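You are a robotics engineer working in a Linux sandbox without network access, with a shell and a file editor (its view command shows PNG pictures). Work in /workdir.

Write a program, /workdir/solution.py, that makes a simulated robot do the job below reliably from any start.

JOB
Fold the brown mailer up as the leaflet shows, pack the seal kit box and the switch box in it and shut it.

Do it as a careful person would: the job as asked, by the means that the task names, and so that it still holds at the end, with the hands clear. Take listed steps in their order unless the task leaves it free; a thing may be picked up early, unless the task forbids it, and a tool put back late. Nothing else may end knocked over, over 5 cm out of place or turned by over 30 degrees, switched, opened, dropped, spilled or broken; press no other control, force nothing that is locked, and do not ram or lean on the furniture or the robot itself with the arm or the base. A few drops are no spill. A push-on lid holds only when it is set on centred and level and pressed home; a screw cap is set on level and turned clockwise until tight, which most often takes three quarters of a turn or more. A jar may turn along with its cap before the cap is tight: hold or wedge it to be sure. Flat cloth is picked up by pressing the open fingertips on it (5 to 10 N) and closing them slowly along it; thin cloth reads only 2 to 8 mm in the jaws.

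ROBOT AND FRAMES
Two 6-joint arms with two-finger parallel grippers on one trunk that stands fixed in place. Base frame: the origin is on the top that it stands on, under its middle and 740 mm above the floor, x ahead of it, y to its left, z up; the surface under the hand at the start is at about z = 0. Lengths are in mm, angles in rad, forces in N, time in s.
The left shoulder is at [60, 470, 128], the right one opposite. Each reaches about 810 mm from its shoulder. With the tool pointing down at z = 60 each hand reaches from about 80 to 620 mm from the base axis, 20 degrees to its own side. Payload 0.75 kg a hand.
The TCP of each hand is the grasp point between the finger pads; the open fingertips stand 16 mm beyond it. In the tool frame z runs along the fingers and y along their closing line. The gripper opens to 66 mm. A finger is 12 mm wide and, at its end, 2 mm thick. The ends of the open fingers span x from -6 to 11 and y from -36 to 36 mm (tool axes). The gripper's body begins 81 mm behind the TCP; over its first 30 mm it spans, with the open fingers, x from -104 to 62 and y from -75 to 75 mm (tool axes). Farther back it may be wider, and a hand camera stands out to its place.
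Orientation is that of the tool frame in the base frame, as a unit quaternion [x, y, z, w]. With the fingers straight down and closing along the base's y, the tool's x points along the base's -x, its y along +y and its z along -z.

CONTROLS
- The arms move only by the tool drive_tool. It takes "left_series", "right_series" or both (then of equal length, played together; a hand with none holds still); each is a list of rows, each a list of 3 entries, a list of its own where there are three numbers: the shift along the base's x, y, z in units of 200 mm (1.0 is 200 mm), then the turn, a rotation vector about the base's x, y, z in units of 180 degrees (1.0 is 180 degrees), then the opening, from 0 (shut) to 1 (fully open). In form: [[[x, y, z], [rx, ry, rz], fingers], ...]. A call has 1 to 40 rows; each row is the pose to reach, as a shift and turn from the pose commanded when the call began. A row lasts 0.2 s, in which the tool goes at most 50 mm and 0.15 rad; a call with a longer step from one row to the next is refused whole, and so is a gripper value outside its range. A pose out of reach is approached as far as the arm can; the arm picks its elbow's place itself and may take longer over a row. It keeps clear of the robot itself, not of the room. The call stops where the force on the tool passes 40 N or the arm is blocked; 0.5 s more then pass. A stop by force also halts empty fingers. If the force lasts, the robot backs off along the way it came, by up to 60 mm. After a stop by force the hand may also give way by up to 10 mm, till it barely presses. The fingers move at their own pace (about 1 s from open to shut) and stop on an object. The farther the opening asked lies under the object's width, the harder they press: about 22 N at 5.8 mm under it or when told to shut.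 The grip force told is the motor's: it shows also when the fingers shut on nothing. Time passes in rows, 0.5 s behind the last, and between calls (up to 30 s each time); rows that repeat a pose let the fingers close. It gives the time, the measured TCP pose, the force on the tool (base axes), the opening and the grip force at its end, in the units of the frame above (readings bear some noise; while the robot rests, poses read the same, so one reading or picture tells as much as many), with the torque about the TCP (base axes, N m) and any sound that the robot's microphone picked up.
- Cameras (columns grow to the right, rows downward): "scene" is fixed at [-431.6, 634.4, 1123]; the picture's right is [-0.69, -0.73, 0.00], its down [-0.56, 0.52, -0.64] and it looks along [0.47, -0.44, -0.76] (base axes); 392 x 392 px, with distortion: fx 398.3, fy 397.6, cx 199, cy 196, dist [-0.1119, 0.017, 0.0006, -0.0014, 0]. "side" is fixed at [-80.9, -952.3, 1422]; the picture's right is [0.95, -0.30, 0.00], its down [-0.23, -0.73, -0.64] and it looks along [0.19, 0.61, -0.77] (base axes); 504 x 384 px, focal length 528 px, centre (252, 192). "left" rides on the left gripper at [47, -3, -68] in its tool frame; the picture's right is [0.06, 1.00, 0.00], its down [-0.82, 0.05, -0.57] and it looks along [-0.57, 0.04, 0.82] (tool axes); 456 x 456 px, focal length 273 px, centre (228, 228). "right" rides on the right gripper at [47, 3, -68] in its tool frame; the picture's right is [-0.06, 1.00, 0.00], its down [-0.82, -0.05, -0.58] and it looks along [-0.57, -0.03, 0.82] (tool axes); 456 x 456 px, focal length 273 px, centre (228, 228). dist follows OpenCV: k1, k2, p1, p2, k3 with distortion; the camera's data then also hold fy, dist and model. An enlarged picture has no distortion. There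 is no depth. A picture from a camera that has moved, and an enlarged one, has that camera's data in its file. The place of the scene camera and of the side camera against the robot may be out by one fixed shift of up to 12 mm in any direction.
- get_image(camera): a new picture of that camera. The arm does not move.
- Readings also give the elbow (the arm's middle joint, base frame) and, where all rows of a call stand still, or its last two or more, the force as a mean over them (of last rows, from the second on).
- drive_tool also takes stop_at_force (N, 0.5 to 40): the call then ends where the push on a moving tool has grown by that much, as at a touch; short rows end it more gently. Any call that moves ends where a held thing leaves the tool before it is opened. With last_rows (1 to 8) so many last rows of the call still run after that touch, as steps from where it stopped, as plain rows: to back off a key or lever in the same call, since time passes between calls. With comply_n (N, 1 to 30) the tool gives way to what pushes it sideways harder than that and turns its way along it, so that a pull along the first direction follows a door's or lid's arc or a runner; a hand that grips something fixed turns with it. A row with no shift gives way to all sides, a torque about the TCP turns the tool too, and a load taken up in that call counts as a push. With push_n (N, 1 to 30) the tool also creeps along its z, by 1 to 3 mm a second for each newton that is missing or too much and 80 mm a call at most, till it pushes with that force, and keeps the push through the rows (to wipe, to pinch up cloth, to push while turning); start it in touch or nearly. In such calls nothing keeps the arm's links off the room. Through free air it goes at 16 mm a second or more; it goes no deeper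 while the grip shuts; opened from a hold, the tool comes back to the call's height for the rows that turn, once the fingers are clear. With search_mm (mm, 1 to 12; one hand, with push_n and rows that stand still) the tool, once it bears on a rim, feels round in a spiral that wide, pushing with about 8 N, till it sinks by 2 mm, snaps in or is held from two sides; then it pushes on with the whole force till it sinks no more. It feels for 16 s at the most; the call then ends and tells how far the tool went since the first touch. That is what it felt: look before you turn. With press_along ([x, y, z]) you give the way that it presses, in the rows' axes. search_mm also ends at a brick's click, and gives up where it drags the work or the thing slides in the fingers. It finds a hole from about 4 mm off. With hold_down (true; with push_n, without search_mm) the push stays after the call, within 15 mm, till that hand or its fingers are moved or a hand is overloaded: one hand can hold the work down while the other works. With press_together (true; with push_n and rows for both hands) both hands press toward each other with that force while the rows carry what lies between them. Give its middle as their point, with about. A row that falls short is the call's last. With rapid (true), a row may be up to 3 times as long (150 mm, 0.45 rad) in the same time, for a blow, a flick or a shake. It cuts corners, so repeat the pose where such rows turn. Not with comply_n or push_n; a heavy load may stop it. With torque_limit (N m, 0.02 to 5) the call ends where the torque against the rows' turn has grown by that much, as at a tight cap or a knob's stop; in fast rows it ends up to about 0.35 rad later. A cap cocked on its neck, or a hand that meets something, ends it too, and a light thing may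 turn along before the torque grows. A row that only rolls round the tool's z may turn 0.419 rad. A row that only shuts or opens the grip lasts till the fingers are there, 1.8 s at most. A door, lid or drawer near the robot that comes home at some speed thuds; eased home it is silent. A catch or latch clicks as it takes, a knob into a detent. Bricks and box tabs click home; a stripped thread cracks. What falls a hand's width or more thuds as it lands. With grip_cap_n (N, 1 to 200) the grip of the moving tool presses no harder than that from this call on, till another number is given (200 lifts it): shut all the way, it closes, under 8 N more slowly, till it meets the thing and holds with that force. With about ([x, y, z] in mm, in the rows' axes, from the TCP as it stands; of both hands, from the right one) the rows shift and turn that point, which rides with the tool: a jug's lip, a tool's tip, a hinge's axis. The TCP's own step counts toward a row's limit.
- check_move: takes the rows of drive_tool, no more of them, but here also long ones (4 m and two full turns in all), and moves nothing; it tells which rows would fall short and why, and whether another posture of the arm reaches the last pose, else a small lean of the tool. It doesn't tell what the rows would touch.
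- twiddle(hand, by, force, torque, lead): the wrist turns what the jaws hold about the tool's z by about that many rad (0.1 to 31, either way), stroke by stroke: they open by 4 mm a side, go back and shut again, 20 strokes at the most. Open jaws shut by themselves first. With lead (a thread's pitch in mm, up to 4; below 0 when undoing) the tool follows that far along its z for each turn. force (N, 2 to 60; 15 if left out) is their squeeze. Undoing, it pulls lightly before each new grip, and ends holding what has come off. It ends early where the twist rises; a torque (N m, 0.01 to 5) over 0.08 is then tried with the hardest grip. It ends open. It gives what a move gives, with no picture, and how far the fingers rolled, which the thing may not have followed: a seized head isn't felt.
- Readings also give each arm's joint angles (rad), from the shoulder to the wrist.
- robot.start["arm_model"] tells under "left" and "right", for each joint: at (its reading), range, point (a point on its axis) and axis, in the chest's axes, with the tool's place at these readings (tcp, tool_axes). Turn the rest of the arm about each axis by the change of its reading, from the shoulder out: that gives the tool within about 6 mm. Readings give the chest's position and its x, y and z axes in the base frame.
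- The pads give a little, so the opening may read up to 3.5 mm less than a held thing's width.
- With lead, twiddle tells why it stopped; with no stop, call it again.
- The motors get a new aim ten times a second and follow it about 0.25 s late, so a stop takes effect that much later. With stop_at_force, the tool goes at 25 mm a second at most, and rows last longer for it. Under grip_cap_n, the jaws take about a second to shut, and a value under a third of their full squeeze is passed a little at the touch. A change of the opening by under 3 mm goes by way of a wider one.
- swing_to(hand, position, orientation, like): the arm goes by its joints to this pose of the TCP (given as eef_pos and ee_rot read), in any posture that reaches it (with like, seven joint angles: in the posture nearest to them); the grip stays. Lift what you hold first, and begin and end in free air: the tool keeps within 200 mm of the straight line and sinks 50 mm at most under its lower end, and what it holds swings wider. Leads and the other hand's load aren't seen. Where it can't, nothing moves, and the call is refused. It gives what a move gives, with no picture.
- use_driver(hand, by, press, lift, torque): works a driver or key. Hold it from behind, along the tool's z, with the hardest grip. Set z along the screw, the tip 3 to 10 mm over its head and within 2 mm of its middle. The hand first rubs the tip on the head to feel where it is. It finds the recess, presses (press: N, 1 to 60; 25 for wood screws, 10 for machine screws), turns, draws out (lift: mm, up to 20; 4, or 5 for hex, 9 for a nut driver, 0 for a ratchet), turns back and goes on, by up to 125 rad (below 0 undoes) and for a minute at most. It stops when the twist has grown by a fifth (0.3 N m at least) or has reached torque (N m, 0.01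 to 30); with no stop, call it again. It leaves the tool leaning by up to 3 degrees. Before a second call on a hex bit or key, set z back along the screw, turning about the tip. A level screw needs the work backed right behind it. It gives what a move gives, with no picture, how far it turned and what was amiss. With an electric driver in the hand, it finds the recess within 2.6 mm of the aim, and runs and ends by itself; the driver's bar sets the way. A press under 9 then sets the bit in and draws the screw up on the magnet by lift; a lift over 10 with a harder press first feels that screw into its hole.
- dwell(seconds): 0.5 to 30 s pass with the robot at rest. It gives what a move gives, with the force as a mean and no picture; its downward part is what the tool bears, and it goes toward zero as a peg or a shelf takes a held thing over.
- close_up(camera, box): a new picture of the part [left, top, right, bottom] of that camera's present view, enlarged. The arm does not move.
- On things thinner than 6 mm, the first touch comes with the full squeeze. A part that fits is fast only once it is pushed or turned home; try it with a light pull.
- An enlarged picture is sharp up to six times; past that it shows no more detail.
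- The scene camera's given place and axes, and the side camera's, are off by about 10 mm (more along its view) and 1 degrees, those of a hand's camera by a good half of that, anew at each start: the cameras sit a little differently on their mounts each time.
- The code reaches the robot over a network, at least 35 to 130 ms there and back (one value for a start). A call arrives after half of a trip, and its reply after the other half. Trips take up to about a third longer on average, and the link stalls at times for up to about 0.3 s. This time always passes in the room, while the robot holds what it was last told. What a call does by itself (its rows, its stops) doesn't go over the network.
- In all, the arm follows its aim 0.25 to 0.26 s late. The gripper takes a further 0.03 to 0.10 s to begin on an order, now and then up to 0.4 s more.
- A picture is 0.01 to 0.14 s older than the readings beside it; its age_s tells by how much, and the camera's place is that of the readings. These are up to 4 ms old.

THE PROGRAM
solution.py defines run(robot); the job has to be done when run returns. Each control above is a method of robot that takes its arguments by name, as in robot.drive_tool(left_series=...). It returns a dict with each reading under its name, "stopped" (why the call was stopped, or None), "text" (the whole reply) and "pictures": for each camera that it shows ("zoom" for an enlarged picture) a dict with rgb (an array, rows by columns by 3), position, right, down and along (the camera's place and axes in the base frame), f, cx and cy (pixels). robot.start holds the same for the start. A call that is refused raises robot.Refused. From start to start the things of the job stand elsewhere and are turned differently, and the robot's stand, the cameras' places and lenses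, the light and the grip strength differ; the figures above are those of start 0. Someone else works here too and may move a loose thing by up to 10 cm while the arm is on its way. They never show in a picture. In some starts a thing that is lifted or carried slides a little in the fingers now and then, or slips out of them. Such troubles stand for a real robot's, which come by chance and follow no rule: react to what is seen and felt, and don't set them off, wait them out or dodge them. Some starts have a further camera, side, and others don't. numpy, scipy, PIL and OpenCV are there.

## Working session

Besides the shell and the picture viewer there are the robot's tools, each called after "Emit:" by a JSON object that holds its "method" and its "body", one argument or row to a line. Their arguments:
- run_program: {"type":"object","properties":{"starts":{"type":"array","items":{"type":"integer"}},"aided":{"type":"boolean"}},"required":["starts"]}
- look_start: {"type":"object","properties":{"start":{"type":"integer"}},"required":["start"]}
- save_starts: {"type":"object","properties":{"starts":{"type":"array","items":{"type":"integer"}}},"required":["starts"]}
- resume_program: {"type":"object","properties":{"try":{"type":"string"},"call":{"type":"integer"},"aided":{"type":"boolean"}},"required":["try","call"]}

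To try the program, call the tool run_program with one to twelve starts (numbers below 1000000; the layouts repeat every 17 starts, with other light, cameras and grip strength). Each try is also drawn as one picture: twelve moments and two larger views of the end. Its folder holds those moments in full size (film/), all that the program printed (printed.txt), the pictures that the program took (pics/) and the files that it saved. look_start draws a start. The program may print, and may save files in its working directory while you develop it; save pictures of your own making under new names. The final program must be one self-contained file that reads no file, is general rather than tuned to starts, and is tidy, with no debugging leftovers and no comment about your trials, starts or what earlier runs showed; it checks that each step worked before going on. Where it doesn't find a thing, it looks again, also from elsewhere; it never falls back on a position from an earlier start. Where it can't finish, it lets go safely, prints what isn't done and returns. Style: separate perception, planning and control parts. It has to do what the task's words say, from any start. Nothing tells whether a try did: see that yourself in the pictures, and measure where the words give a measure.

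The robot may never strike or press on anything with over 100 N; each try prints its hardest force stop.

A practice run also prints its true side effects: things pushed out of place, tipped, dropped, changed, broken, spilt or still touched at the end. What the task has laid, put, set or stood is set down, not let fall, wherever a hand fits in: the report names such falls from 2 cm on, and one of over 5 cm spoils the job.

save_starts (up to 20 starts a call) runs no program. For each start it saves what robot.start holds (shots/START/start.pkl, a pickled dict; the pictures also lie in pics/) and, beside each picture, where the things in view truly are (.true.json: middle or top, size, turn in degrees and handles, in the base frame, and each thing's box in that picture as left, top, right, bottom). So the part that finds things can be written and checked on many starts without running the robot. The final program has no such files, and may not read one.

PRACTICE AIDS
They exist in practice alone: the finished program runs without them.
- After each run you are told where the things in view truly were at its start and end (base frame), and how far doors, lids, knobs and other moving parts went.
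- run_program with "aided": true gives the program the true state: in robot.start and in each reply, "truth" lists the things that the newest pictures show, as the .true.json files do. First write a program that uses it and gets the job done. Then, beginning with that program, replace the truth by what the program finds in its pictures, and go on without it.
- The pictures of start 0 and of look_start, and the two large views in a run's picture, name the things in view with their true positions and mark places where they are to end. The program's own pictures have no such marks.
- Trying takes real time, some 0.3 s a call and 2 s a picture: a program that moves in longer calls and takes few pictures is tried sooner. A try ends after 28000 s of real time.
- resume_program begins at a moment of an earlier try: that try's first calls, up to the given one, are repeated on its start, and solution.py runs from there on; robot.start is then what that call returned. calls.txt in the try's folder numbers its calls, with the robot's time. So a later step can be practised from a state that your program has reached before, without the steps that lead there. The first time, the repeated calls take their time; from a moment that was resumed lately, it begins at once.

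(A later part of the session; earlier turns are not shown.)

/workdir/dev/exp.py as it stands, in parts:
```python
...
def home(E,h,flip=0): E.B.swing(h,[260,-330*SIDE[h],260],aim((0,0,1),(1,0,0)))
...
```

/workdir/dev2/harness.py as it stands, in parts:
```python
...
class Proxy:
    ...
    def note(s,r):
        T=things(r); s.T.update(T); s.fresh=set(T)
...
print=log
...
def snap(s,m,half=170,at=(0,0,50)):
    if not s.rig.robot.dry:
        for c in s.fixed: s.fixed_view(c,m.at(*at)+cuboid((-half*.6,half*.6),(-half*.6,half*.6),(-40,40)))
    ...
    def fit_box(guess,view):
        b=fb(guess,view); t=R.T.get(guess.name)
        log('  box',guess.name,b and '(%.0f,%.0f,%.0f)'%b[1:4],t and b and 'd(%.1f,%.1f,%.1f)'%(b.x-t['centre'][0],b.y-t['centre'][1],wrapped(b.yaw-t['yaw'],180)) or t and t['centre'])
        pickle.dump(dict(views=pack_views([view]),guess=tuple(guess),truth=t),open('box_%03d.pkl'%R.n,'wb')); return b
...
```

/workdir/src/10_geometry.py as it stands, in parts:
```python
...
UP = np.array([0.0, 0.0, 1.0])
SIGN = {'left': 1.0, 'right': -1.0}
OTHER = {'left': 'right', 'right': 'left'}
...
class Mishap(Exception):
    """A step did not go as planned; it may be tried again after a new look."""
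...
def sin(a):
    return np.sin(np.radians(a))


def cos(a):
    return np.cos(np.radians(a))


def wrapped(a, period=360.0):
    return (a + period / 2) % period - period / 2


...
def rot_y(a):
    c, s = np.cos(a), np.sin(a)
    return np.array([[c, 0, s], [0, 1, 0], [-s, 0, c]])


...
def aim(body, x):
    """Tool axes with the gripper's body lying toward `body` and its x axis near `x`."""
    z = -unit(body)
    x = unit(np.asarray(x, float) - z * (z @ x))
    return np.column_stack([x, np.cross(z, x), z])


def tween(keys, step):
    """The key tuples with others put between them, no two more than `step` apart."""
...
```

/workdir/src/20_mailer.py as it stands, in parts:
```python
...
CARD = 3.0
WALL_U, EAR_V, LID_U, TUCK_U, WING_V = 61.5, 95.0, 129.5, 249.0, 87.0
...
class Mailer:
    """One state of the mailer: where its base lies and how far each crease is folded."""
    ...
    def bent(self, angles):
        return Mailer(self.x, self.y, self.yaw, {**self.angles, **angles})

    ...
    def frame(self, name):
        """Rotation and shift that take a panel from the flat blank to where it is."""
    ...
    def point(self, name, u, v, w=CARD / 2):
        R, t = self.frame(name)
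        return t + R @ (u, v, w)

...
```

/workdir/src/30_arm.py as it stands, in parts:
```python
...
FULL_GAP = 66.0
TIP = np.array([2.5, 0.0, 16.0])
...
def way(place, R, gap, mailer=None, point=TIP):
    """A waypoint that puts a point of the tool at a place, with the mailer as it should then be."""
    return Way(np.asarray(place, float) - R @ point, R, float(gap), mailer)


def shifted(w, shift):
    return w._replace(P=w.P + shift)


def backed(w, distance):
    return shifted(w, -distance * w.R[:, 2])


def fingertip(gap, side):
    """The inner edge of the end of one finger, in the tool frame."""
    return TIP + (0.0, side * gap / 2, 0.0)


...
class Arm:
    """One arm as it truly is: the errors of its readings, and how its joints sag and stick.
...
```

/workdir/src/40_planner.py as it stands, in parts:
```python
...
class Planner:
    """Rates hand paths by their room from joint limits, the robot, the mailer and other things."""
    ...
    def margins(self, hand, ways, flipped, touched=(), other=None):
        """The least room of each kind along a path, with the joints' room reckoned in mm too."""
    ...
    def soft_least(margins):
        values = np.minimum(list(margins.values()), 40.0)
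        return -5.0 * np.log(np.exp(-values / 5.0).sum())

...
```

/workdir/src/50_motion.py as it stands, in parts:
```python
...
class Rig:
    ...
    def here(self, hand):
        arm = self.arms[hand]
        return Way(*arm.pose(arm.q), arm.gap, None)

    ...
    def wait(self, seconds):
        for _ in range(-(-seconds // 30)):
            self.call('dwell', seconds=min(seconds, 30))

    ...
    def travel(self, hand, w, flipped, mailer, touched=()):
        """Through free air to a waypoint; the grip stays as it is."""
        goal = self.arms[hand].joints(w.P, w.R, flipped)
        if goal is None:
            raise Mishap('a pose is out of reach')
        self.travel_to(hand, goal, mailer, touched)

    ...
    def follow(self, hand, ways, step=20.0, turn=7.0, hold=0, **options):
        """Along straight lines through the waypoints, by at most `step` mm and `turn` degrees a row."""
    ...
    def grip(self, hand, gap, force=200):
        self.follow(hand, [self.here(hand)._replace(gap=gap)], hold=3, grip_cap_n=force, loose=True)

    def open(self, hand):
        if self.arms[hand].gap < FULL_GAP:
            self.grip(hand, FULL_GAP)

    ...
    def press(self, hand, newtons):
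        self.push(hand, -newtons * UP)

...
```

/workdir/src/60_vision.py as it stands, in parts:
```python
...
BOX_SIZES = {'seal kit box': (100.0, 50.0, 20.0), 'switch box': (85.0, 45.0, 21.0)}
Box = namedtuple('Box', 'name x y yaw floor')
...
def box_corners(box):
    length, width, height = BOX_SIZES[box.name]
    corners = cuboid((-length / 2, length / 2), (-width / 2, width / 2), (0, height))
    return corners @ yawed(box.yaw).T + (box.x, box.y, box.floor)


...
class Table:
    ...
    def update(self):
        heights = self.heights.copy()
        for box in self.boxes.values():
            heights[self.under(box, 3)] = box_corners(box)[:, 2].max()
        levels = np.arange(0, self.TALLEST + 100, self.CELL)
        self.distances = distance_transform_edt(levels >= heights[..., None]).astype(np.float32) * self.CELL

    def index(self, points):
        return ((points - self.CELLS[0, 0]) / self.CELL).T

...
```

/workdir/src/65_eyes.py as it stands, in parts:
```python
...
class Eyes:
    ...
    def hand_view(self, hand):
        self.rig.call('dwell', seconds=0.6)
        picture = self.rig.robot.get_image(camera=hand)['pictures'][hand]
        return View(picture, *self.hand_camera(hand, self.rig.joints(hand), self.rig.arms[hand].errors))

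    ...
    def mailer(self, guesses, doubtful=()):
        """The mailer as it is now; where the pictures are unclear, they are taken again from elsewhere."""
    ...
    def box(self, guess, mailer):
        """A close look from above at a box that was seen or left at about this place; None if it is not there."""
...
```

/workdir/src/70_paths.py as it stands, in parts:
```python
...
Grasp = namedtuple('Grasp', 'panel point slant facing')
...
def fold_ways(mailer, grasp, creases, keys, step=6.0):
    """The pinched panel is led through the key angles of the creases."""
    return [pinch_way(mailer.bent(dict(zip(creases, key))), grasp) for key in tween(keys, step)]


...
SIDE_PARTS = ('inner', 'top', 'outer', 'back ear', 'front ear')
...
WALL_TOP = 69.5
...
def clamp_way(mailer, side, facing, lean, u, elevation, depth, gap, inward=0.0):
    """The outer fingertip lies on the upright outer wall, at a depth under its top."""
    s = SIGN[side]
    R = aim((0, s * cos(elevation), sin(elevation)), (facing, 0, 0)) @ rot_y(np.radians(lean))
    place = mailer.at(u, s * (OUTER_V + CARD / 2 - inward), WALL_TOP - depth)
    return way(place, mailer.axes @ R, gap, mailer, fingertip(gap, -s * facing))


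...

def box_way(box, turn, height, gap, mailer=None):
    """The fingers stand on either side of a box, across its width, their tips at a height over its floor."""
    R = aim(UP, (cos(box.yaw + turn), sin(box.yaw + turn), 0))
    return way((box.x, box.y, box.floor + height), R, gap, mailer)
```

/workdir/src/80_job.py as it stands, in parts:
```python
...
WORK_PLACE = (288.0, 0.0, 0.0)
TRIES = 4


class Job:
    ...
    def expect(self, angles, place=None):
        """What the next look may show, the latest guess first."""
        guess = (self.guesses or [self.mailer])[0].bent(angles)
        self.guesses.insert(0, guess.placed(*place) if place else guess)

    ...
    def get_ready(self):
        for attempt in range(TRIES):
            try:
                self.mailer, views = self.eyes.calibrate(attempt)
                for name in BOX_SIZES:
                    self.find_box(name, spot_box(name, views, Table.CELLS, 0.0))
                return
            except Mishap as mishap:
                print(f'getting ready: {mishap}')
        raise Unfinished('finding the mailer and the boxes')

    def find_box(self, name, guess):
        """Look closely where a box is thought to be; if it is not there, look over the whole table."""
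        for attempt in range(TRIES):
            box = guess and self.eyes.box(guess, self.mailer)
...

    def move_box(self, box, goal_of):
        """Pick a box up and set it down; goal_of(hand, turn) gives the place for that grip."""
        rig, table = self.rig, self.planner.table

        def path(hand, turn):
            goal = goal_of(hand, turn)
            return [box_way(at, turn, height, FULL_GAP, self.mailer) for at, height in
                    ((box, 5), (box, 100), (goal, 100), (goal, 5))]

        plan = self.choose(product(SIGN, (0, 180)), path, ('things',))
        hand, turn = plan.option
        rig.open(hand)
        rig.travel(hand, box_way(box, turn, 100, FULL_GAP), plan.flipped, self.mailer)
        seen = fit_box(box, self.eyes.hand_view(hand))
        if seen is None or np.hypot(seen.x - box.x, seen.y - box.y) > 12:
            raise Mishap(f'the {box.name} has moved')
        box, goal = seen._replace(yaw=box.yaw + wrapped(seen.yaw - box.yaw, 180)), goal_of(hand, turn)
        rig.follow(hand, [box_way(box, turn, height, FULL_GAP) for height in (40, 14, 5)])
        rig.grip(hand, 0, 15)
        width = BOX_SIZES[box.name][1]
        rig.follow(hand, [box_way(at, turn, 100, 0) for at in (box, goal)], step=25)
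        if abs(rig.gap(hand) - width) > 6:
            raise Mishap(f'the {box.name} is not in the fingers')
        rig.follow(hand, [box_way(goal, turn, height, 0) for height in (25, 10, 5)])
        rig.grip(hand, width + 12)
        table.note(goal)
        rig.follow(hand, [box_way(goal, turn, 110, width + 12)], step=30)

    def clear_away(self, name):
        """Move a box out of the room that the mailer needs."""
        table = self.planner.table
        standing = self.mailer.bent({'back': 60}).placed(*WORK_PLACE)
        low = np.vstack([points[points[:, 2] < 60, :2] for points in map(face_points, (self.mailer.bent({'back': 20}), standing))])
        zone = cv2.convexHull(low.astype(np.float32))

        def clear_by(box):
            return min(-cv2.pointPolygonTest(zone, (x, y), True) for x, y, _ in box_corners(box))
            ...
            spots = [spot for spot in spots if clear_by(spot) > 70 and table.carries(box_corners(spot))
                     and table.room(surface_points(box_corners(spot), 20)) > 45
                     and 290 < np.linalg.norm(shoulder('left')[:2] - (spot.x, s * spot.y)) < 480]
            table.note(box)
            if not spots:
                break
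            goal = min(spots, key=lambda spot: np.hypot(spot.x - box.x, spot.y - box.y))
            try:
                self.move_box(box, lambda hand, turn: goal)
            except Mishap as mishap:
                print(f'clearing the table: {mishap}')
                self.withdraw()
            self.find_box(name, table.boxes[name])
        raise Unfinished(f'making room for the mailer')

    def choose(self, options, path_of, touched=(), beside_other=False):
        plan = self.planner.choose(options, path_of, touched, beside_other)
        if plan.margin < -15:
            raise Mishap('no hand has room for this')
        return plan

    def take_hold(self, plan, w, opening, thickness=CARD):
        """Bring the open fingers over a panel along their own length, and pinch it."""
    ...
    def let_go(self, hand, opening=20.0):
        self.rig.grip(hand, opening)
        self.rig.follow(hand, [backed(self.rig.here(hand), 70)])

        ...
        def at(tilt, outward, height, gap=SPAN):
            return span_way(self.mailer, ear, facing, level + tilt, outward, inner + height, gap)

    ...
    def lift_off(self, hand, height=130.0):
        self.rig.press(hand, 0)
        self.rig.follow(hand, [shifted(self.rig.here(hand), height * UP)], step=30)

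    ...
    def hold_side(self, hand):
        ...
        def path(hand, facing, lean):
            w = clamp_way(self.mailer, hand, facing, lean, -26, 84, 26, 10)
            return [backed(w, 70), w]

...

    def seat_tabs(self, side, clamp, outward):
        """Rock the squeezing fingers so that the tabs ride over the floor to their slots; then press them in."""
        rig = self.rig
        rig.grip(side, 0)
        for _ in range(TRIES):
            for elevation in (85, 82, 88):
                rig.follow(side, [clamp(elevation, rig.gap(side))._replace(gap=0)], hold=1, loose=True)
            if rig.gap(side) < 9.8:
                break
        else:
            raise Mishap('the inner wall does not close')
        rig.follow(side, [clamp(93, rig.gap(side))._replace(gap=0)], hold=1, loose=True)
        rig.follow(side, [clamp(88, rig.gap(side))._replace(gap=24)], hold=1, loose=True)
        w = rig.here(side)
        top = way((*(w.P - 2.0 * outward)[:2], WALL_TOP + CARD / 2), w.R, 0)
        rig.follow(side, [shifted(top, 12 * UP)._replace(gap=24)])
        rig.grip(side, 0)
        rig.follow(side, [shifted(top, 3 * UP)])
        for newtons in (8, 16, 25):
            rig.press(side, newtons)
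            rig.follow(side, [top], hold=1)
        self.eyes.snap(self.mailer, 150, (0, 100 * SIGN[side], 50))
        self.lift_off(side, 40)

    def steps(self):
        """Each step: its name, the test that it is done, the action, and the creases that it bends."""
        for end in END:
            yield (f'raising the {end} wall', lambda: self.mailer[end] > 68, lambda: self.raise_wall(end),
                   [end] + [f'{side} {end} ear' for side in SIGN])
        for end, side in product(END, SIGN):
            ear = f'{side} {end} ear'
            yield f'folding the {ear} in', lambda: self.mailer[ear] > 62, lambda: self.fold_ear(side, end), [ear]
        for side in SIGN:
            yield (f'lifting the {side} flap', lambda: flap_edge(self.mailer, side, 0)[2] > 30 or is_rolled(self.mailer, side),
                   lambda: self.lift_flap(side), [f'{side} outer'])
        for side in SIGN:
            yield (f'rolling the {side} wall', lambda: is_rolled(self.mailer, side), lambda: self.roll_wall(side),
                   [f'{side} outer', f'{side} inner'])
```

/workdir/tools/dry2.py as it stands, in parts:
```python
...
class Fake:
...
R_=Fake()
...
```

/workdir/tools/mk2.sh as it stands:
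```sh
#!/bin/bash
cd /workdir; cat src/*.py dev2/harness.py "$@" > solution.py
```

```bash
cd /workdir && cat src/65_eyes.py; cat tools/dry2.py; cat tools/t18.py
```

```text
CAMERA_IN_TOOL = np.array([47.0, 0.0, -68.0])
ARM_ERROR_SPREAD = np.array([0.03, 0.01, 0.01, 0.05, 0.05, 0.05] + [0.01] * 3 + [6] * 3 + [0.005] * 3 + [6, 6, 2])


def camera_of(picture):
    axes = np.column_stack([picture['right'], picture['down'], picture['along']])
    return np.array(picture['position'], float), Rotation.from_matrix(axes).as_matrix()


def view_way(target, distance, elevation, bearing, roll=0.0):
    """The hand's camera looks at a target past the open fingers."""
    body = np.array([cos(elevation) * cos(bearing), cos(elevation) * sin(bearing), sin(elevation)])
    R = aim(body, -UP) @ yawed(roll) @ rot_y(np.radians(24))
    return way(np.asarray(target) + distance * body, R, FULL_GAP, None, CAMERA_IN_TOOL)


class Eyes:
    """Takes the pictures, and knows where each camera truly is."""

    def __init__(self, rig):
        self.rig, self.planner = rig, rig.planner
        pictures = rig.robot.start['pictures']
        self.whole = {name: pictures[name] for name in ('scene', 'side') if name in pictures}
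        self.fixed = {name: camera_of(picture) for name, picture in self.whole.items()}
        self.mounts = {}
        for hand in SIGN:
            (P, R), (position, axes) = linkage(hand, rig.joints(hand))[:2], camera_of(pictures[hand])
            self.mounts[hand] = (R.T @ (position - P), R.T @ axes)

    def hand_camera(self, hand, q, errors):
        (P, R), (offset, axes) = self.rig.arms[hand].pose(q, errors), self.mounts[hand]
        return P + R @ (offset + errors[9:12]), R @ rotation(errors[6:9]) @ axes

    def hand_view(self, hand):
        self.rig.call('dwell', seconds=0.6)
        picture = self.rig.robot.get_image(camera=hand)['pictures'][hand]
        return View(picture, *self.hand_camera(hand, self.rig.joints(hand), self.rig.arms[hand].errors))

    def fixed_view(self, name, points=None):
        """An enlarged picture of some points, or of all that the camera sees."""
        whole = self.whole[name]
        size = np.array(whole['rgb'].shape[1::-1])
        low, high = np.zeros(2), size
        if points is not None:
            pixels = View(whole, *self.fixed[name]).project(points)
            low, high = np.clip(pixels.min(0) - 20, 0, size - 60), np.clip(pixels.max(0) + 20, 60, size)
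        reply = self.rig.robot.close_up(camera=name, box=[int(edge) for edge in (*low, *high)])
        return View(reply['pictures']['zoom'], *self.fixed[name])

    def watch(self, hand, ways, mailer):
        """A picture from the first of the waypoints that the hand has room for."""
        other = self.planner.other_arm(hand)
        rooms = [min(25, *self.planner.margins(hand, [w._replace(mailer=mailer)], False, (), other).values())
                 for w in ways]
        if max(rooms) < 5:
            raise Mishap(f'the {hand} hand has no room to look')
        self.rig.open(hand)
        self.rig.travel(hand, ways[int(np.argmax(rooms))], False, mailer)
        return self.hand_view(hand)

    def survey(self, turn):
        """Pictures of the whole table, with both hands high above it."""
        views = []
        for bearing in (1.1 + turn, 0.1 + turn):
            for hand in SIGN:
                self.rig.open(hand)
                self.rig.rise(hand, bearing)
            views += [self.hand_view(hand) for hand in SIGN]
            views += [self.fixed_view(name) for name in self.fixed]
        return views

    def calibration_postures(self, hand, blank, count):
        """Postures, as unlike as can be, from which the hand's camera sees much of the blank's outline."""
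        arm, other = self.rig.arms[hand], self.planner.other_arm(hand)
        outline = placed_points(panel_frames(blank), EDGE_PANEL, EDGE_POINT)
        outline = outline[np.isinf(first_hits(panel_frames(blank), blank.at(0, 0, 900), outline + 4 * EDGE_OUT @ blank.axes.T)[1])]
        random, postures = np.random.default_rng(0), []
        for _ in range(2500):
            u, v, *pose = random.uniform((-40, -120, 230, 45, 0, -180), (230, 120, 400, 88, 360, 180))
            w = view_way(blank.at(u, v, 0), *pose)
            q = arm.joints(w.P, w.R, False)
            if q is None or abs(q[3]) > 1.7 or not 0.6 < q[2] < 2.4 or w.P[0] < 70:
                continue
            position, axes = self.hand_camera(hand, q, arm.errors)
            x, y, z = ((outline - position) @ axes).T
            shown = np.count_nonzero((np.abs(x) < 0.8 * z) & (y > -0.8 * z) & (y < 0.7 * z - 1.3 * np.minimum(np.abs(x), 0.6 * z)))
            if shown > 210 and min(self.planner.margins(hand, [w], False, (), other).values()) > 35:
                postures.append(q)
        if len(postures) < count:
            raise Mishap(f'the {hand} hand cannot look at the blank')
        chosen, left = [arm.q], np.array(postures)
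        for _ in range(count):
            spacing = np.min([np.linalg.norm((left - q) * (2, 2, 2, 1, 1, 0.6), axis=1) for q in chosen], axis=0)
            chosen.append(left[spacing.argmax()])
        tour = [chosen.pop(0)]
        while chosen:
            tour.append(chosen.pop(int(np.argmin([np.abs(q - tour[-1]).max() for q in chosen]))))
        return tour[1:]

    def solve_arms(self, shots, blank):
        """Set the arms' errors from the cameras' places relative to the blank; gives the blank's true place."""
        def errors(x, hand):
            return x[3:21] if hand == 'left' else x[21:]

        def misses(x):
            moved = Mailer(*x[:3])
            turn, out = blank.axes @ moved.axes.T, []
            for hand, q, view, whitening in shots:
                position, axes = self.hand_camera(hand, q, errors(x, hand))
                position = blank.at(0, 0, 0) + turn @ (position - moved.at(0, 0, 0))
                out.append(whitening @ np.r_[rotvec(view.axes @ (turn @ axes).T), view.position - position])
            return np.concatenate(out)

        mean = x = np.r_[blank.x, blank.y, blank.yaw, np.zeros(36)]
        for scale in (300, 60, 15, 6, 3):
            x, _ = settle(misses, np.full(6 * len(shots), scale ** 2), x, mean,
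                          np.r_[50, 50, 10, ARM_ERROR_SPREAD, ARM_ERROR_SPREAD], scale)
        if np.median(np.abs(misses(x))) > 2.5:
            raise Mishap('the pictures of the blank do not agree')
        for hand, arm in self.rig.arms.items():
            arm.errors = errors(x, hand)
        return Mailer(*x[:3])

    def calibrate(self, attempt):
        """Find the flat blank, and use it as a target to find the errors of arms and cameras."""
        views = self.survey(-0.25 * attempt)
        blank = locate(Mailer(200, 0, 0), views, 450, 180, 8.0)
        self.planner.table = Table(views, blank)
        shots, views = [], []
        for hand in SIGN:
            for q in self.calibration_postures(hand, blank, 14):
                try:
                    self.rig.travel_to(hand, q, None)
                except Mishap:
                    continue
                view = self.hand_view(hand)
                views.append((hand, self.rig.joints(hand), view))
                information = view.align(blank, 20)
                if information is not None:
                    noise = np.linalg.inv(information) + np.diag([0.001 ** 2] * 3 + [0.3 ** 2] * 3)
                    shots.append((*views[-1], np.linalg.cholesky(np.linalg.inv(noise)).T))
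            if sum(shot[0] == hand for shot in shots) < 8:
                raise Mishap(f'the {hand} camera did not see the blank well')
            self.rig.rise(hand, 0.1)
        blank = self.solve_arms(shots, blank)
        for name in list(self.fixed):
            view = self.fixed_view(name, face_points(blank))
            if view.align(blank, 12) is None or np.linalg.norm(view.position - self.fixed[name][0]) > 50:
                del self.fixed[name]
            else:
                self.fixed[name] = (view.position, view.axes)
        for hand, q, view in views:
            view.position, view.axes = self.hand_camera(hand, q, self.rig.arms[hand].errors)
        views = [view for _, _, view in views] + self.survey(0.0)
        self.planner.table = Table(views, blank)
        return blank, views

    def mailer(self, guesses, doubtful=()):
        """The mailer as it is now; where the pictures are unclear, they are taken again from elsewhere."""
        guess, views = guesses[0], []
        points = face_points(guess)
        target = (*(points[:, :2].min(0) + points[:, :2].max(0)) / 2, 30.0)
        for bearings in ((100, 115, 85, 130, 70, 150), (135, 150, 70, 115, 100, 85)):
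            for hand, s in SIGN.items():
                ways = [view_way(target, distance, elevation, s * bearing)
                        for distance, elevation in ((430, 56), (450, 47), (400, 66)) for bearing in bearings]
                views.append(self.watch(hand, ways, guess))
            views += [self.fixed_view(name, points) for name in self.fixed]
            state = fitted(guesses, views, doubtful)
            if share_found(state, views) > 0.55:
                return state
        raise Mishap('the mailer is not where or how it should be')

    def box(self, guess, mailer):
        """A close look from above at a box that was seen or left at about this place; None if it is not there."""
        hand = 'left' if guess.y > 0 else 'right'
        side = np.degrees(np.arctan2(*(shoulder(hand)[:2] - (guess.x, guess.y))[::-1]))
        ways = [view_way((guess.x, guess.y, guess.floor), 300, elevation, side + turn)
                for elevation in (72, 60, 48) for turn in (0, -30, 30, -60, 60)]
        view = self.watch(hand, ways, mailer)
        offsets = np.arange(-150, 150, 4.0)
        spot = spot_box(guess.name, [view], sheet(guess.x + offsets, guess.y + offsets, 0.0), guess.floor)
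        return spot and fit_box(spot, view)
# offline kinematic dry run: python tools/dry2.py START [call numbers to draw]
import sys; exec(open('/workdir/tools/layouts.py').read().split("if __name__")[0]); _truth=truth; _mont=mont
exec(open('/workdir/solution.py').read())
S=int(sys.argv[1]); os.environ['DRY']=str(S); os.makedirs('/tmp/dry',exist_ok=True); os.chdir('/tmp/dry'); open('log.txt','w').close()
class Fake:
    class Refused(Exception): pass
    def __init__(s):
        s.start=pickle.load(open(f'/workdir/shots/{S}/start.pkl','rb')); s.start['truth']=[dict(t) for t in _truth(S).values()]; s.start['dry']=True
        s.q={h:np.array(s.start[h+'_joint angles'])[[0,1,3,4,5,6]] for h in SIGN}; s.gap={h:66. for h in SIGN}; s.t=0; s.frames={}
    def reply(s):
        r=dict(s.start); r.update(stopped=None,text='',time=s.t); r['truth']=[]
        for h in SIGN: q=s.q[h]; r[h+'_joint angles']=[q[0],q[1],0,*q[2:]]; r[h+'_finger_gap']=max(s.gap[h],47 if getattr(s,'cap',0)==15 else 2.2)
        J=getattr(s,'job',None)
        if J: s.frames[J.rig.robot.n]=({h:(*a.pose(a.q),a.gap,linkage(h,a.q)[2]) for h,a in J.rig.arms.items()},LAST[0] or J.mailer)
        return r
    def solve(s,h,P,R,ref):
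        c=[q for q in (solve_joints(h,P,R,f) for f in (0,1)) if q is not None]
        if not c: log('  UNREACHABLE',h,P); return ref
        q=min(c,key=lambda q:np.abs(q-ref).sum())
        if min((q-JOINT_LOW).min(),(JOINT_HIGH-q).min())<0: log('  LIMIT',h,q)
        return q
    def swing_to(s,hand,position,orientation,like): s.t+=2; s.q[hand]=s.solve(hand,np.array(position),Rotation.from_quat(orientation).as_matrix(),np.array(like)[[0,1,3,4,5,6]]); return s.reply()
    def drive_tool(s,**kw):
        s.cap=kw.get('grip_cap_n',getattr(s,'cap',0))
        for h in SIGN:
            if h+'_series' not in kw: continue
            P,R=linkage(h,s.q[h])[:2]; s.t+=.6+.2*len(kw[h+'_series'])
            for d,r,g in kw[h+'_series']:
                q=s.solve(h,P+200*np.array(d),rotation(np.pi*np.array(r))@R,s.q[h])
                if np.abs(q-s.q[h]).max()>.6: log('  JUMP',h,s.q[h],q)
                s.q[h]=q; s.gap[h]=66*g
        return s.reply()
    def dwell(s,seconds): s.t+=seconds; return s.reply()
LAST=[None]; _f=Rig.follow
def _follow(s,hand,ways,*a,**k): LAST[0]=ways[-1].mailer or LAST[0]; _f(s,hand,ways,*a,**k)
Rig.follow=_follow
def draw(fr,tag):
    H,m=fr; c=m.at(0,0,0); ims=[]
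    for ax in ([[0,-1,0],[-1,0,0]],[[1,0,0],[0,0,-1]],[[0,-1,0],[0,0,-1]]):
        ax=np.array(ax,float); im=np.full((260 if ax[1,2] else 330,420,3),255,np.uint8); o=np.array([210,245 if ax[1,2] else 170])
        px=lambda P:np.round(((np.array(P)-c)@m.axes)@ax.T*.7+o).astype(np.int32)
        for n,t in PANELS.items(): cv2.polylines(im,[px([m.point(n,*p) for p in t.outline])],True,(0,110,200),1,cv2.LINE_AA)
        for h,(P,R,gap,pts) in H.items():
            col=(200,0,0) if h=='left' else (0,140,0)
            for V in HAND_PARTS+[finger_corners(gap,1),finger_corners(gap,-1)]: cv2.polylines(im,[cv2.convexHull(px(P+V@R.T))],True,col,1,cv2.LINE_AA)
            cv2.polylines(im,[px([pts[0],pts[2],pts[3]])],False,col,2)
        ims.append(im)
    im=np.vstack(ims); cv2.putText(im,tag,(5,20),0,.6,(0,0,0),2); return im
R_=Fake()
try: run(R_)
finally: sys.stdout.write(''.join(l[:170].rstrip()+'\n' for l in open('log.txt') if not l[0].isdigit() or 'MISHAP' in l)[:7000]+'time %d\n'%R_.t)
if len(sys.argv)>2: cv2.imwrite('/workdir/view/a.png',_mont([draw(R_.frames[int(i)],i) for i in sys.argv[2].split(',')],4))
import glob
exec(''.join(open(f).read() for f in sorted(glob.glob('/workdir/src/*.py'))))
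pl=Planner({h:Arm(h) for h in SIGN})
for end in END:
  for last in [(148,-16),(158,-26),(166,-34),(170,-45)]:
    res=[]
    for slant,facing,hand,hh,out in product((25,32,40,50),(1,-1),['left'],(34,),(38,24)):
        m=Mailer(288+8*END[end],0,4*END[end],{'back':85} if end=='front' else {})
        g=ear_grasp(hand,end,hh,out,slant,facing); cr=(end,f'{hand} {end} ear')
        ways=fold_ways(m,g,cr,[(68,11),(90,0),(130,last[1]*.45),last],12)
        for fl in (0,1):
            W=pl.margins(hand,ways,fl,[cr[1],f'right {end} ear','left wing','right wing'])
            res.append((pl.soft_least(W),slant,facing,out,fl,{k:int(v) for k,v in W.items() if v<15}))
    res.sort(key=lambda t:-t[0]); print(end,last)
    for r in res[:3]: print('   %.0f'%r[0],r[1:])
```

```bash
cd /workdir && python - <<'E'
import re
p='src/70_paths.py'; s=open(p).read()
s=s.replace('''def box_way(box, turn, height, gap, mailer=None):
    """The fingers stand on either side of a box, across its width, their tips at a height over its floor."""
    R = aim(UP, (cos(box.yaw + turn), sin(box.yaw + turn), 0))
    return way((box.x, box.y, box.floor + height), R, gap, mailer)
''','''def wing_grasp(side, height, out, slant, facing):
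    s = SIGN[side]
    return Grasp(f'{side} wing', (LID_U + height, s * (WING_V + out)), s * (90 - slant), facing)


def tuck_grasp(side, slant, facing):
    return Grasp('tuck', (TUCK_U + 36, 58 * SIGN[side]), SIGN[side] * slant, facing)


# The lid's and the tuck's angle, and how far the hand leans toward the front.
TUCKING = [(0, 48, -8), (40, 58, -8), (50, 76, 4), (54, 100, 14), (56, 110, 20), (68, 108, 26)]
SHUTTING = [(68, 26), (80, 18), (90, 12)]


def lid_state(mailer, lid, tuck):
    """The mailer with its lid at an angle from upright."""
    return mailer.bent({'lid': lid + 90 - mailer['back'], 'tuck': tuck})


def lid_axes(mailer, side, facing, lean, tilt):
    R = aim((-sin(tilt), 0, cos(tilt)), (0, facing, 0)) @ rot_y(np.radians(-lean * facing * SIGN[side]))
    return mailer.axes @ R


def tucking_way(mailer, side, facing, lean, lid, tuck, tilt):
    """The front fingertip lies on the tuck; the other closes in to meet the lid."""
    state, R = lid_state(mailer, lid, tuck), lid_axes(mailer, side, facing, lean, tilt)
    place = state.point('tuck', TUCK_U + 36, 28 * SIGN[side], 0)
    normal = state.frame('lid')[0][:, 2]
    gap = (state.point('lid', TUCK_U, 0, 0) - place) @ normal / min(facing * R[:, 1] @ normal, -0.01)
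    gap = min(gap, FULL_GAP)
    return way(place, R, gap, state, fingertip(gap, -facing))


def shutting_way(mailer, side, facing, lean, lid, tilt, gap=FULL_GAP):
    """The rear fingertip lies on the lid, near the tuck."""
    state, R = lid_state(mailer, lid, 178 - lid), lid_axes(mailer, side, facing, lean, tilt)
    return way(state.point('lid', TUCK_U - 28, 28 * SIGN[side], 0), R, gap, state, fingertip(gap, facing))


def box_way(box, turn, height, gap, mailer=None):
    """The fingers stand on either side of a box, across its width, their tips at a height over its floor."""
    R = aim(UP, (cos(box.yaw + turn), sin(box.yaw + turn), 0))
    return way((box.x, box.y, box.floor + height), R, gap, mailer, TIP + (14, 0, 0))
''')
open(p,'w').write(s)
E
cat > tools/t19.py <<'E'
import glob
exec(''.join(open(f).read() for f in sorted(glob.glob('/workdir/src/*.py'))))
pl=Planner({h:Arm(h) for h in SIGN})
A={'back':86,'front':87}
for s in SIGN: A.update({f'{s} {p}':90 for p in SIDE_PARTS})
m0=Mailer(278,-5,0,A)
def best(tag,opts,path,touched,n=4):
    res=[]
    for o in opts:
        for fl in (0,1):
            W=pl.margins('left',path(*o),fl,touched); res.append((pl.soft_least(W),o,fl,{k:int(v) for k,v in W.items() if v<15}))
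    res.sort(key=lambda t:-t[0]); print(tag)
    for r in res[:n]: print('   %.0f'%r[0],r[1:])
if __name__=='__main__':
  for top in (145,155):
    def path(*o):
        w=fold_ways(m0,wing_grasp('left',*o),['left wing'],[(0,),(top,)],12); return [backed(w[0],70)]+w
    best('wing %d'%top,product((66,76),(38,44),(20,30,40,50,60),(1,-1)),path,['left wing'])
  m1=m0.bent({'left wing':94,'right wing':94})
  for lid in (0,15):
    def path(*o):
        w=fold_ways(m1,tuck_grasp('left',*o),['lid','tuck'],[(0,0),(lid,100)],12); return [backed(w[0],70)]+w
    best('tuck lid%d'%lid,product((30,40,50,60,70,80),(1,-1)),path,['tuck'])
  def path(f,l): return [tucking_way(m1,'left',f,l,*k) for k in tween(TUCKING,10)]+[shutting_way(m1,'left',f,l,*k) for k in SHUTTING]
  best('close',product((1,-1),(10,18,25,32,40)),path,['tuck','lid'])
  for k in tween(TUCKING,20):
    w=tucking_way(m1,'left',1,25,*k); print(k,round(w.gap),w.P.round(),w.R[:,1].round(2),w.R[:,2].round(2), (w.P+w.R@fingertip(w.gap,1)-w.mailer.point('lid',TUCK_U,28,0)).round(), w.mailer.point('tuck',310,0).round()-(278,-5,0))
E
python tools/t19.py
```

```text
wing 145
   -4 ((76, 44, 60, 1), 0, {'lid': 9, 'tuck': -3, 'joints': 7})
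   -5 ((66, 44, 60, 1), 0, {'lid': 8, 'tuck': -4, 'joints': 12})
   -5 ((76, 38, 60, 1), 0, {'lid': 6, 'tuck': -4, 'joints': 11})
   -5 ((66, 38, 50, 1), 0, {'lid': 5, 'tuck': -3, 'joints': 3})
wing 155
   -26 ((66, 38, 60, 1), 0, {'lid': -2, 'tuck': -16, 'joints': -25})
   -100 ((66, 38, 20, 1), 0, {'reach': -100})
   -100 ((66, 38, 20, 1), 1, {'reach': -100})
   -100 ((66, 38, 20, -1), 0, {'reach': -100})
tuck lid0
   1 ((30, 1), 0, {'left wing': 1})
   0 ((70, 1), 1, {'left wing': 0})
   -0 ((40, 1), 0, {'left wing': 1, 'wrist': 8})
   -1 ((70, -1), 0, {'left wing': 0})
tuck lid15
   0 ((70, 1), 1, {'left wing': 0})
   -1 ((80, 1), 1, {'left wing': 0})
   -1 ((70, -1), 0, {'left wing': 0})
   -1 ((80, -1), 0, {'left wing': -1})
close
   10 ((1, 18), 0, {'front': 10})
   8 ((1, 25), 0, {'front': 9})
   8 ((1, 10), 0, {'front': 11, 'joints': 12})
   7 ((1, 32), 0, {'front': 9, 'wrist': 14})
[ 0. 48. -8.] 28 [334.  27. 228.] [ 0.99  0.   -0.14] [-0.13 -0.42 -0.9 ] [ 0.  0. 21.] [ 21.   0. 230.]
[20. 53. -8.] 33 [288.  27. 207.] [ 0.99  0.   -0.14] [-0.13 -0.42 -0.9 ] [-2. -0.  7.] [-33.   0. 199.]
[40. 58. -8.] 47 [257.  27. 170.] [ 0.99  0.   -0.14] [-0.13 -0.42 -0.9 ] [  9.   0. -11.] [-71.   0. 152.]
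[50. 76.  4.] 52 [248.  27. 144.] [1.   0.   0.07] [ 0.06 -0.42 -0.9 ] [ 21.   0. -17.] [-75.   0. 110.]
[52. 88.  9.] 51 [249.  27. 136.] [0.99 0.   0.16] [ 0.14 -0.42 -0.9 ] [ 25.   0. -20.] [-67.   0.  96.]
[ 54. 100.  14.] 49 [250.  27. 129.] [0.97 0.   0.24] [ 0.22 -0.42 -0.88] [ 29.   0. -21.] [-57.   0.  85.]
[ 56. 110.  20.] 44 [251.  27. 124.] [0.94 0.   0.34] [ 0.31 -0.42 -0.85] [ 31.   0. -21.] [-48.   0.  77.]
[ 68. 108.  26.] 49 [245.  27. 103.] [0.9  0.   0.44] [ 0.4  -0.42 -0.81] [ 39.  -0. -16.] [-49.   0.  53.]
```

```bash
cd /workdir && cat > tools/t20.py <<'E'
exec(open('/workdir/tools/t19.py').read().split("if __name__")[0])
for other in (0,94):
 for top in (150,158):
  for g in (10,25,35):
    m=m0.bent({'right wing':other})
    def path(*o):
        w=fold_ways(m,wing_grasp('left',*o),['lid','left wing','tuck'],[(0,0,0),(min(g,18),90,0),(g,top,-15)],15); return [backed(w[0],70)]+w
    best('other %d wing %d g%d'%(other,top,g),product((68,80),(44,),(40,50,60,70),(1,-1)),path,['left wing'],2)
E
python tools/t20.py
```

```text
other 0 wing 150 g10
   -4 ((80, 44, 60, 1), 0, {'lid': 6, 'tuck': -3})
   -5 ((80, 44, 70, 1), 0, {'lid': 3, 'tuck': -3})
other 0 wing 150 g25
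   -4 ((80, 44, 50, 1), 0, {'lid': 9, 'tuck': -3})
   -4 ((80, 44, 60, 1), 0, {'lid': 6, 'tuck': -3})
other 0 wing 150 g35
   -4 ((80, 44, 50, 1), 0, {'lid': 9, 'tuck': -3})
   -4 ((80, 44, 60, 1), 0, {'lid': 6, 'tuck': -3})
other 0 wing 158 g10
   -9 ((80, 44, 60, 1), 0, {'lid': 1, 'tuck': -6, 'joints': -2})
   -18 ((68, 44, 60, 1), 0, {'lid': -3, 'tuck': -18, 'joints': 4})
other 0 wing 158 g25
   -4 ((80, 44, 50, 1), 0, {'lid': 2, 'tuck': -2, 'joints': 10})
   -7 ((80, 44, 60, 1), 0, {'lid': 1, 'tuck': -6})
other 0 wing 158 g35
   -4 ((80, 44, 50, 1), 0, {'lid': 2, 'tuck': -2})
   -7 ((80, 44, 60, 1), 0, {'lid': 1, 'tuck': -6})
other 94 wing 150 g10
   -4 ((80, 44, 60, 1), 0, {'lid': 6, 'tuck': -3})
   -5 ((80, 44, 70, 1), 0, {'lid': 3, 'tuck': -3})
other 94 wing 150 g25
   -4 ((80, 44, 50, 1), 0, {'lid': 9, 'tuck': -3})
   -4 ((80, 44, 60, 1), 0, {'lid': 6, 'tuck': -3})
other 94 wing 150 g35
   -4 ((80, 44, 50, 1), 0, {'lid': 9, 'tuck': -3})
   -4 ((80, 44, 60, 1), 0, {'lid': 6, 'tuck': -3})
other 94 wing 158 g10
   -9 ((80, 44, 60, 1), 0, {'lid': 1, 'tuck': -6, 'joints': -2})
   -18 ((68, 44, 60, 1), 0, {'lid': -3, 'tuck': -18, 'joints': 4})
other 94 wing 158 g25
   -4 ((80, 44, 50, 1), 0, {'lid': 2, 'tuck': -2, 'joints': 10})
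   -7 ((80, 44, 60, 1), 0, {'lid': 1, 'tuck': -6})
other 94 wing 158 g35
   -4 ((80, 44, 50, 1), 0, {'lid': 2, 'tuck': -2})
   -7 ((80, 44, 60, 1), 0, {'lid': 1, 'tuck': -6})
```

```bash
cd /workdir && python - <<'E'
p='src/70_paths.py'; s=open(p).read()
s=s.replace('''# The lid's and the tuck's angle, and how far the hand leans toward the front.
TUCKING = [(0, 48, -8), (40, 58, -8), (50, 76, 4), (54, 100, 14), (56, 110, 20), (68, 108, 26)]
''','''# The lid's and the tuck's angle, how far the hand leans toward the front, and its room from the lid.
TUCKING = [(0, 52, -8, 30), (40, 62, -8, 8), (50, 78, 4, 2), (54, 100, 14, 0), (56, 111, 20, 0), (68, 108, 26, 0)]
''')
s=s.replace("lean, lid, tuck, tilt):","lean, lid, tuck, tilt, room):").replace("gap = min(gap, FULL_GAP)\n    return way(place, R, gap, state, fingertip(gap, -facing))","gap = min(gap + room, FULL_GAP)\n    return way(place, R, gap, state, fingertip(gap, -facing))")
s=s.replace('''def box_way(''','''def is_packed(box, mailer):
    """Whether a box lies in the mailer, clear of where the wings and the tuck go."""
    u, v, _ = ((box_corners(box) - mailer.at(0, 0, 0)) @ mailer.axes).T
    return u.min() > -53 and u.max() < 64 and np.abs(v).max() < 82


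def box_way(''')
open(p,'w').write(s)

p='src/80_job.py'; s=open(p).read()
a=s.index("    def move_box("); b=s.index("    def clear_away(")
s=s[:a]+'''    def move_box(self, box, stops_of):
        """Pick a box up and set it down; stops_of(turn) gives the places that it passes over, its goal last."""
        rig, table = self.rig, self.planner.table
        width = BOX_SIZES[box.name][1]

        def path(hand, turn):
            stops = [box, *stops_of(turn)]
            heights = [(box, 6)] + [(stop, CARRY) for stop in stops] + [(stops[-1], 6)]
            return [box_way(at, turn, height, width + 12, self.mailer) for at, height in heights]

        plan = self.choose(product(SIGN, (0, 180)), path, ('things',))
        hand, turn = plan.option
        rig.open(hand)
        rig.travel(hand, box_way(box, turn, CARRY, FULL_GAP), plan.flipped, self.mailer)
        seen = fit_box(box, self.eyes.hand_view(hand))
        if seen is None or np.hypot(seen.x - box.x, seen.y - box.y) > 12:
            raise Mishap(f'the {box.name} has moved')
        box, stops = seen._replace(yaw=box.yaw + wrapped(seen.yaw - box.yaw, 180)), stops_of(turn)
        goal = stops[-1]
        rig.follow(hand, [box_way(box, turn, height, width + 15) for height in (70, 40, 14, 5)])
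        rig.grip(hand, 0, 18)
        rig.follow(hand, [box_way(at, turn, CARRY, 0) for at in (box, *stops)], step=25)
        if abs(rig.gap(hand) - width) > 6:
            raise Mishap(f'the {box.name} is not in the fingers')
        fit_box(goal._replace(floor=goal.floor + CARRY - 5), self.eyes.hand_view(hand))
        rig.follow(hand, [box_way(goal, turn, height, 0) for height in (70, 25, 10, 5)])
        rig.grip(hand, width + 9)
        table.note(goal)
        rig.follow(hand, [box_way(goal, turn, 120, width + 9)], step=30)
        rig.open(hand)
        return fit_box(goal, self.eyes.hand_view(hand))

    def pack(self, name):
        """Lay a box in the mailer, lengthwise from front to back, beside the other one."""
        table, mailer = self.planner.table, self.mailer
        box = self.find_box(name, table.boxes[name])
        across = {other.name: ((other.x, other.y, 0) - mailer.at(0, 0, 0)) @ mailer.axes[:, 1]
                  for other in table.boxes.values() if other is box or is_packed(other, mailer)}
        own = np.sign(across.pop(name))
        side = -np.sign(*across.values()) if across else own

        def stops(turn):
            return [Box(name, *mailer.at(u, v, 0)[:2], mailer.yaw - turn, CARD) for u, v in ((-10, 230 * own), (4, 31 * side))]

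        seen = self.move_box(box, stops)
        if seen is None:
            raise Mishap(f'the {name} is not where it was set down')
        table.note(seen)

'''+s[b:]
s=s.replace("self.move_box(box, lambda hand, turn: goal)","self.move_box(box, lambda turn: [goal])")
s=s.replace("TRIES = 4\n","TRIES = 4\nCARRY = 95.0\n")
a=s.index("    def seat_tabs("); b=s.index("    def steps(")
s=s[:a]+'''    def seat_tabs(self, side, clamp, outward):
        """Rock the squeezing fingers so that the tabs ride over the floor and click into their slots."""
        rig = self.rig
        rig.heard = ''
        rig.grip(side, 0)
        for _ in range(TRIES):
            for elevation in (85, 82, 88, 93):
                if rig.heard.count('click') < 2 and (elevation < 90 or rig.gap(side) < 9.8):
                    rig.follow(side, [clamp(elevation, rig.gap(side))._replace(gap=0)], hold=1, loose=True)
        if rig.gap(side) > 9.8:
            raise Mishap('the inner wall does not close')
        rig.follow(side, [clamp(88, rig.gap(side))._replace(gap=24)], hold=1, loose=True)
        w = rig.here(side)
        top = way((*(w.P - 2.0 * outward)[:2], WALL_TOP + CARD / 2), w.R, 0)
        rig.follow(side, [shifted(top, 12 * UP)._replace(gap=24)])
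        rig.grip(side, 0)
        rig.follow(side, [shifted(top, 3 * UP)])
        rig.press(side, 16)
        rig.follow(side, [top], hold=1)
        self.lift_off(side, 40)

    def steady(self, hand):
        """Closed fingertips bear on the side wall near the front, out of the way of wings and lid."""
        s = SIGN[hand]

        def path(hand, tilt, facing):
            R = self.mailer.axes @ aim((-sin(tilt), 0.1 * s, cos(tilt)), (0, facing, 0))
            return [way(self.mailer.at(-40, 94 * s, WALL_TOP + lift), R, 0, self.mailer) for lift in (60, 14, 5, 1)]

        plan = self.choose(product([hand], (18, 26), (1, -1)), path, [f'{hand} {part}' for part in SIDE_PARTS])
        ways = path(*plan.option)
        self.rig.grip(hand, 0)
        self.rig.travel(hand, ways[0], plan.flipped, self.mailer)
        self.rig.follow(hand, ways)
        self.rig.press(hand, 14)
        self.rig.follow(hand, ways[-1:])

    def bend(self, side, grasps, creases, keys, rest):
        """Pinch a flap of the lid, lead it through the key angles, let the crease set, and bring it to rest."""
        keys = [[self.mailer[crease] for crease in creases]] + keys

        def path(hand, grasp):
            ways = fold_ways(self.mailer, grasp, creases, keys, 14)
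            return [backed(ways[0], 60)] + ways

        self.steady(OTHER[side])
        plan = self.choose(product([side], grasps), path, [grasps[0].panel], True)
        grasp = plan.option[1]
        ways = fold_ways(self.mailer, grasp, creases, keys)
        self.take_hold(plan, ways[0], 30)
        self.expect(dict(zip(creases, rest)))
        self.rig.follow(side, ways)
        self.rig.wait(18)
        self.rig.follow(side, fold_ways(self.mailer, grasp, creases, [keys[-1], rest]))
        self.let_go(side)
        self.lift_off(OTHER[side], 60)

    def fold_wing(self, side):
        grasps = [wing_grasp(side, 80, 44, slant, facing) for slant, facing in product((45, 52, 60), (1, -1))]
        lid = self.mailer['lid']
        self.bend(side, grasps, ('lid', f'{side} wing', 'tuck'), [(max(lid, 12), 90, 0), (max(lid, 22), 155, -12)], (lid + 3, 96, 0))

    def fold_tuck(self):
        side, lid = 'left' if self.mailer.y > 0 else 'right', self.mailer['lid']
        grasps = [tuck_grasp(side, slant, facing) for slant, facing in product((25, 35, 45, 60), (1, -1))]
        self.bend(side, grasps, ('lid', 'tuck'), [(lid + 8, 100)], (lid, 60))

    def shut_lid(self):
        """Bring the lid down by its tuck, squeeze the tuck in behind the front wall, and press the lid home."""
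        rig, mailer = self.rig, self.mailer
        now = mailer['lid'] + mailer['back'] - 90
        keys = [key for key in tween(TUCKING, 4) if key[0] >= min(now, 50) - 4]

        def path(hand, *grip, every=3):
            ways = [tucking_way(mailer, hand, *grip, *key) for key in keys[::every]]
            return [backed(ways[0], 50)._replace(mailer=mailer)] + ways + [shutting_way(mailer, hand, *grip, *key) for key in SHUTTING]

        plan = self.choose(product(SIGN, (1, -1), (14, 20, 26)), path, ('tuck', 'lid'))
        hand = plan.hand
        above, *ways = path(*plan.option, every=1)[:-len(SHUTTING)]
        rig.grip(hand, above.gap)
        rig.travel(hand, above, plan.flipped, mailer)
        self.expect({'lid': 45, 'tuck': 65})
        for k in range(0, len(ways), 4):
            rig.follow(hand, ways[k:k + 4], step=8, loose=True)
        self.eyes.snap(mailer, 150)
        rig.follow(hand, [shutting_way(mailer, *plan.option, *SHUTTING[0], gap) for (gap,) in tween([[ways[-1].gap], [FULL_GAP]], 5)], loose=True)
        self.expect({'back': 90, 'lid': 88, 'tuck': 90, 'left wing': 92, 'right wing': 92})
        ways = [shutting_way(mailer, *plan.option, *key) for key in tween(SHUTTING, 3)]
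        rig.follow(hand, ways, step=6)
        rig.press(hand, 10)
        rig.follow(hand, ways[-1:])
        self.eyes.snap(mailer, 150)
        rig.wait(30)
        self.lift_off(hand, 80)

'''+s[b:]
s=s.replace("w = clamp_way(self.mailer, hand, facing, lean, -26, 84, 26, 10)","w = clamp_way(self.mailer, hand, facing, lean, -26, 90, 26, 10)")
s=s.rstrip('\n')+'''
        for name in BOX_SIZES:
            yield (f'packing the {name}', lambda: is_packed(self.planner.table.boxes[name], self.mailer),
                   lambda: self.pack(name), [])
        for side in SIGN:
            wing = f'{side} wing'
            yield f'folding the {wing} in', lambda: self.mailer[wing] > 82, lambda: self.fold_wing(side), ['lid', wing]
        yield 'folding the tuck in', lambda: self.mailer['tuck'] > 40, self.fold_tuck, ['lid', 'tuck']
        yield 'shutting the lid', lambda: self.mailer['lid'] + self.mailer['back'] > 174, self.shut_lid, ['lid', 'tuck']
'''
open(p,'w').write(s)
E
sed -i "s/getattr(s,'cap',0)==15 else 2.2)/getattr(s,'cap',0)==18 else 8.5 if getattr(s,'thick',0) else 2.2)/" tools/dry2.py
cat >> tools/dry2.py <<'E'
E
python - <<'E'
p='/workdir/tools/dry2.py'; s=open(p).read()
s=s.replace("R_=Fake()\n","R_=Fake()\n_th=Job.take_hold\ndef _take(s,plan,w,opening,thickness=CARD): R_.thick=thickness>5; _th(s,plan,w,opening,thickness); R_.thick=0\nJob.take_hold=_take\n")
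open(p,'w').write(s)
E
echo "def run(robot):
    staged(robot)" > dev2/x3.py; tools/mk2.sh dev2/x3.py; python tools/dry2.py 4 | sed -n '/rolling the right/,$p'
```

```text
#### rolling the right wall at call 294
  plan ('left', 1, 8)  14 {'front': 14} 0.1s
  plan ('right', 1, -8, -26) flip -0 {'joints': 3, 'right wing': 7, 'lid': 7} 0.9s
#### packing the seal kit box at call 335
  plan ('right', 180)  -7 {'right inner': 0, 'right wing': 0, 'right top': 2, 'right front ear': 5, 'lid': 6, 'right outer': 6, 'tuck': 8, 'right back ear': 8} 0.0s
#### packing the switch box at call 347
  plan ('right', 0)  -3 {'left inner': 2, 'left top': 4, 'lid': 6, 'left front ear': 7, 'tuck': 8, 'left outer': 9, 'left back ear': 10} 0.0s
#### folding the left wing in at call 358
  plan ('right', 18, -1)  14 {'front': 14} 0.0s
  plan ('left', Grasp(panel='left wing', point=(209.5, 131.0), slant=30.0, facing=1))  -17 {'other arm': -16, 'tuck': -3, 'lid': 3} 0.2s
folding the left wing in: no hand has room for this
  plan ('right', 18, -1)  14 {'front': 14} 0.0s
  plan ('left', Grasp(panel='left wing', point=(209.5, 131.0), slant=30.0, facing=1))  -17 {'other arm': -16, 'tuck': -3, 'lid': 3} 0.2s
folding the left wing in: no hand has room for this
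  plan ('right', 18, -1)  14 {'front': 14} 0.0s
  plan ('left', Grasp(panel='left wing', point=(209.5, 131.0), slant=30.0, facing=1))  -17 {'other arm': -16, 'tuck': -3, 'lid': 3} 0.2s
folding the left wing in: no hand has room for this
  plan ('right', 18, -1)  14 {'front': 14} 0.0s
  plan ('left', Grasp(panel='left wing', point=(209.5, 131.0), slant=30.0, facing=1))  -17 {'other arm': -16, 'tuck': -3, 'lid': 3} 0.2s
folding the left wing in: no hand has room for this
FAILED folding the left wing in
time 802
```

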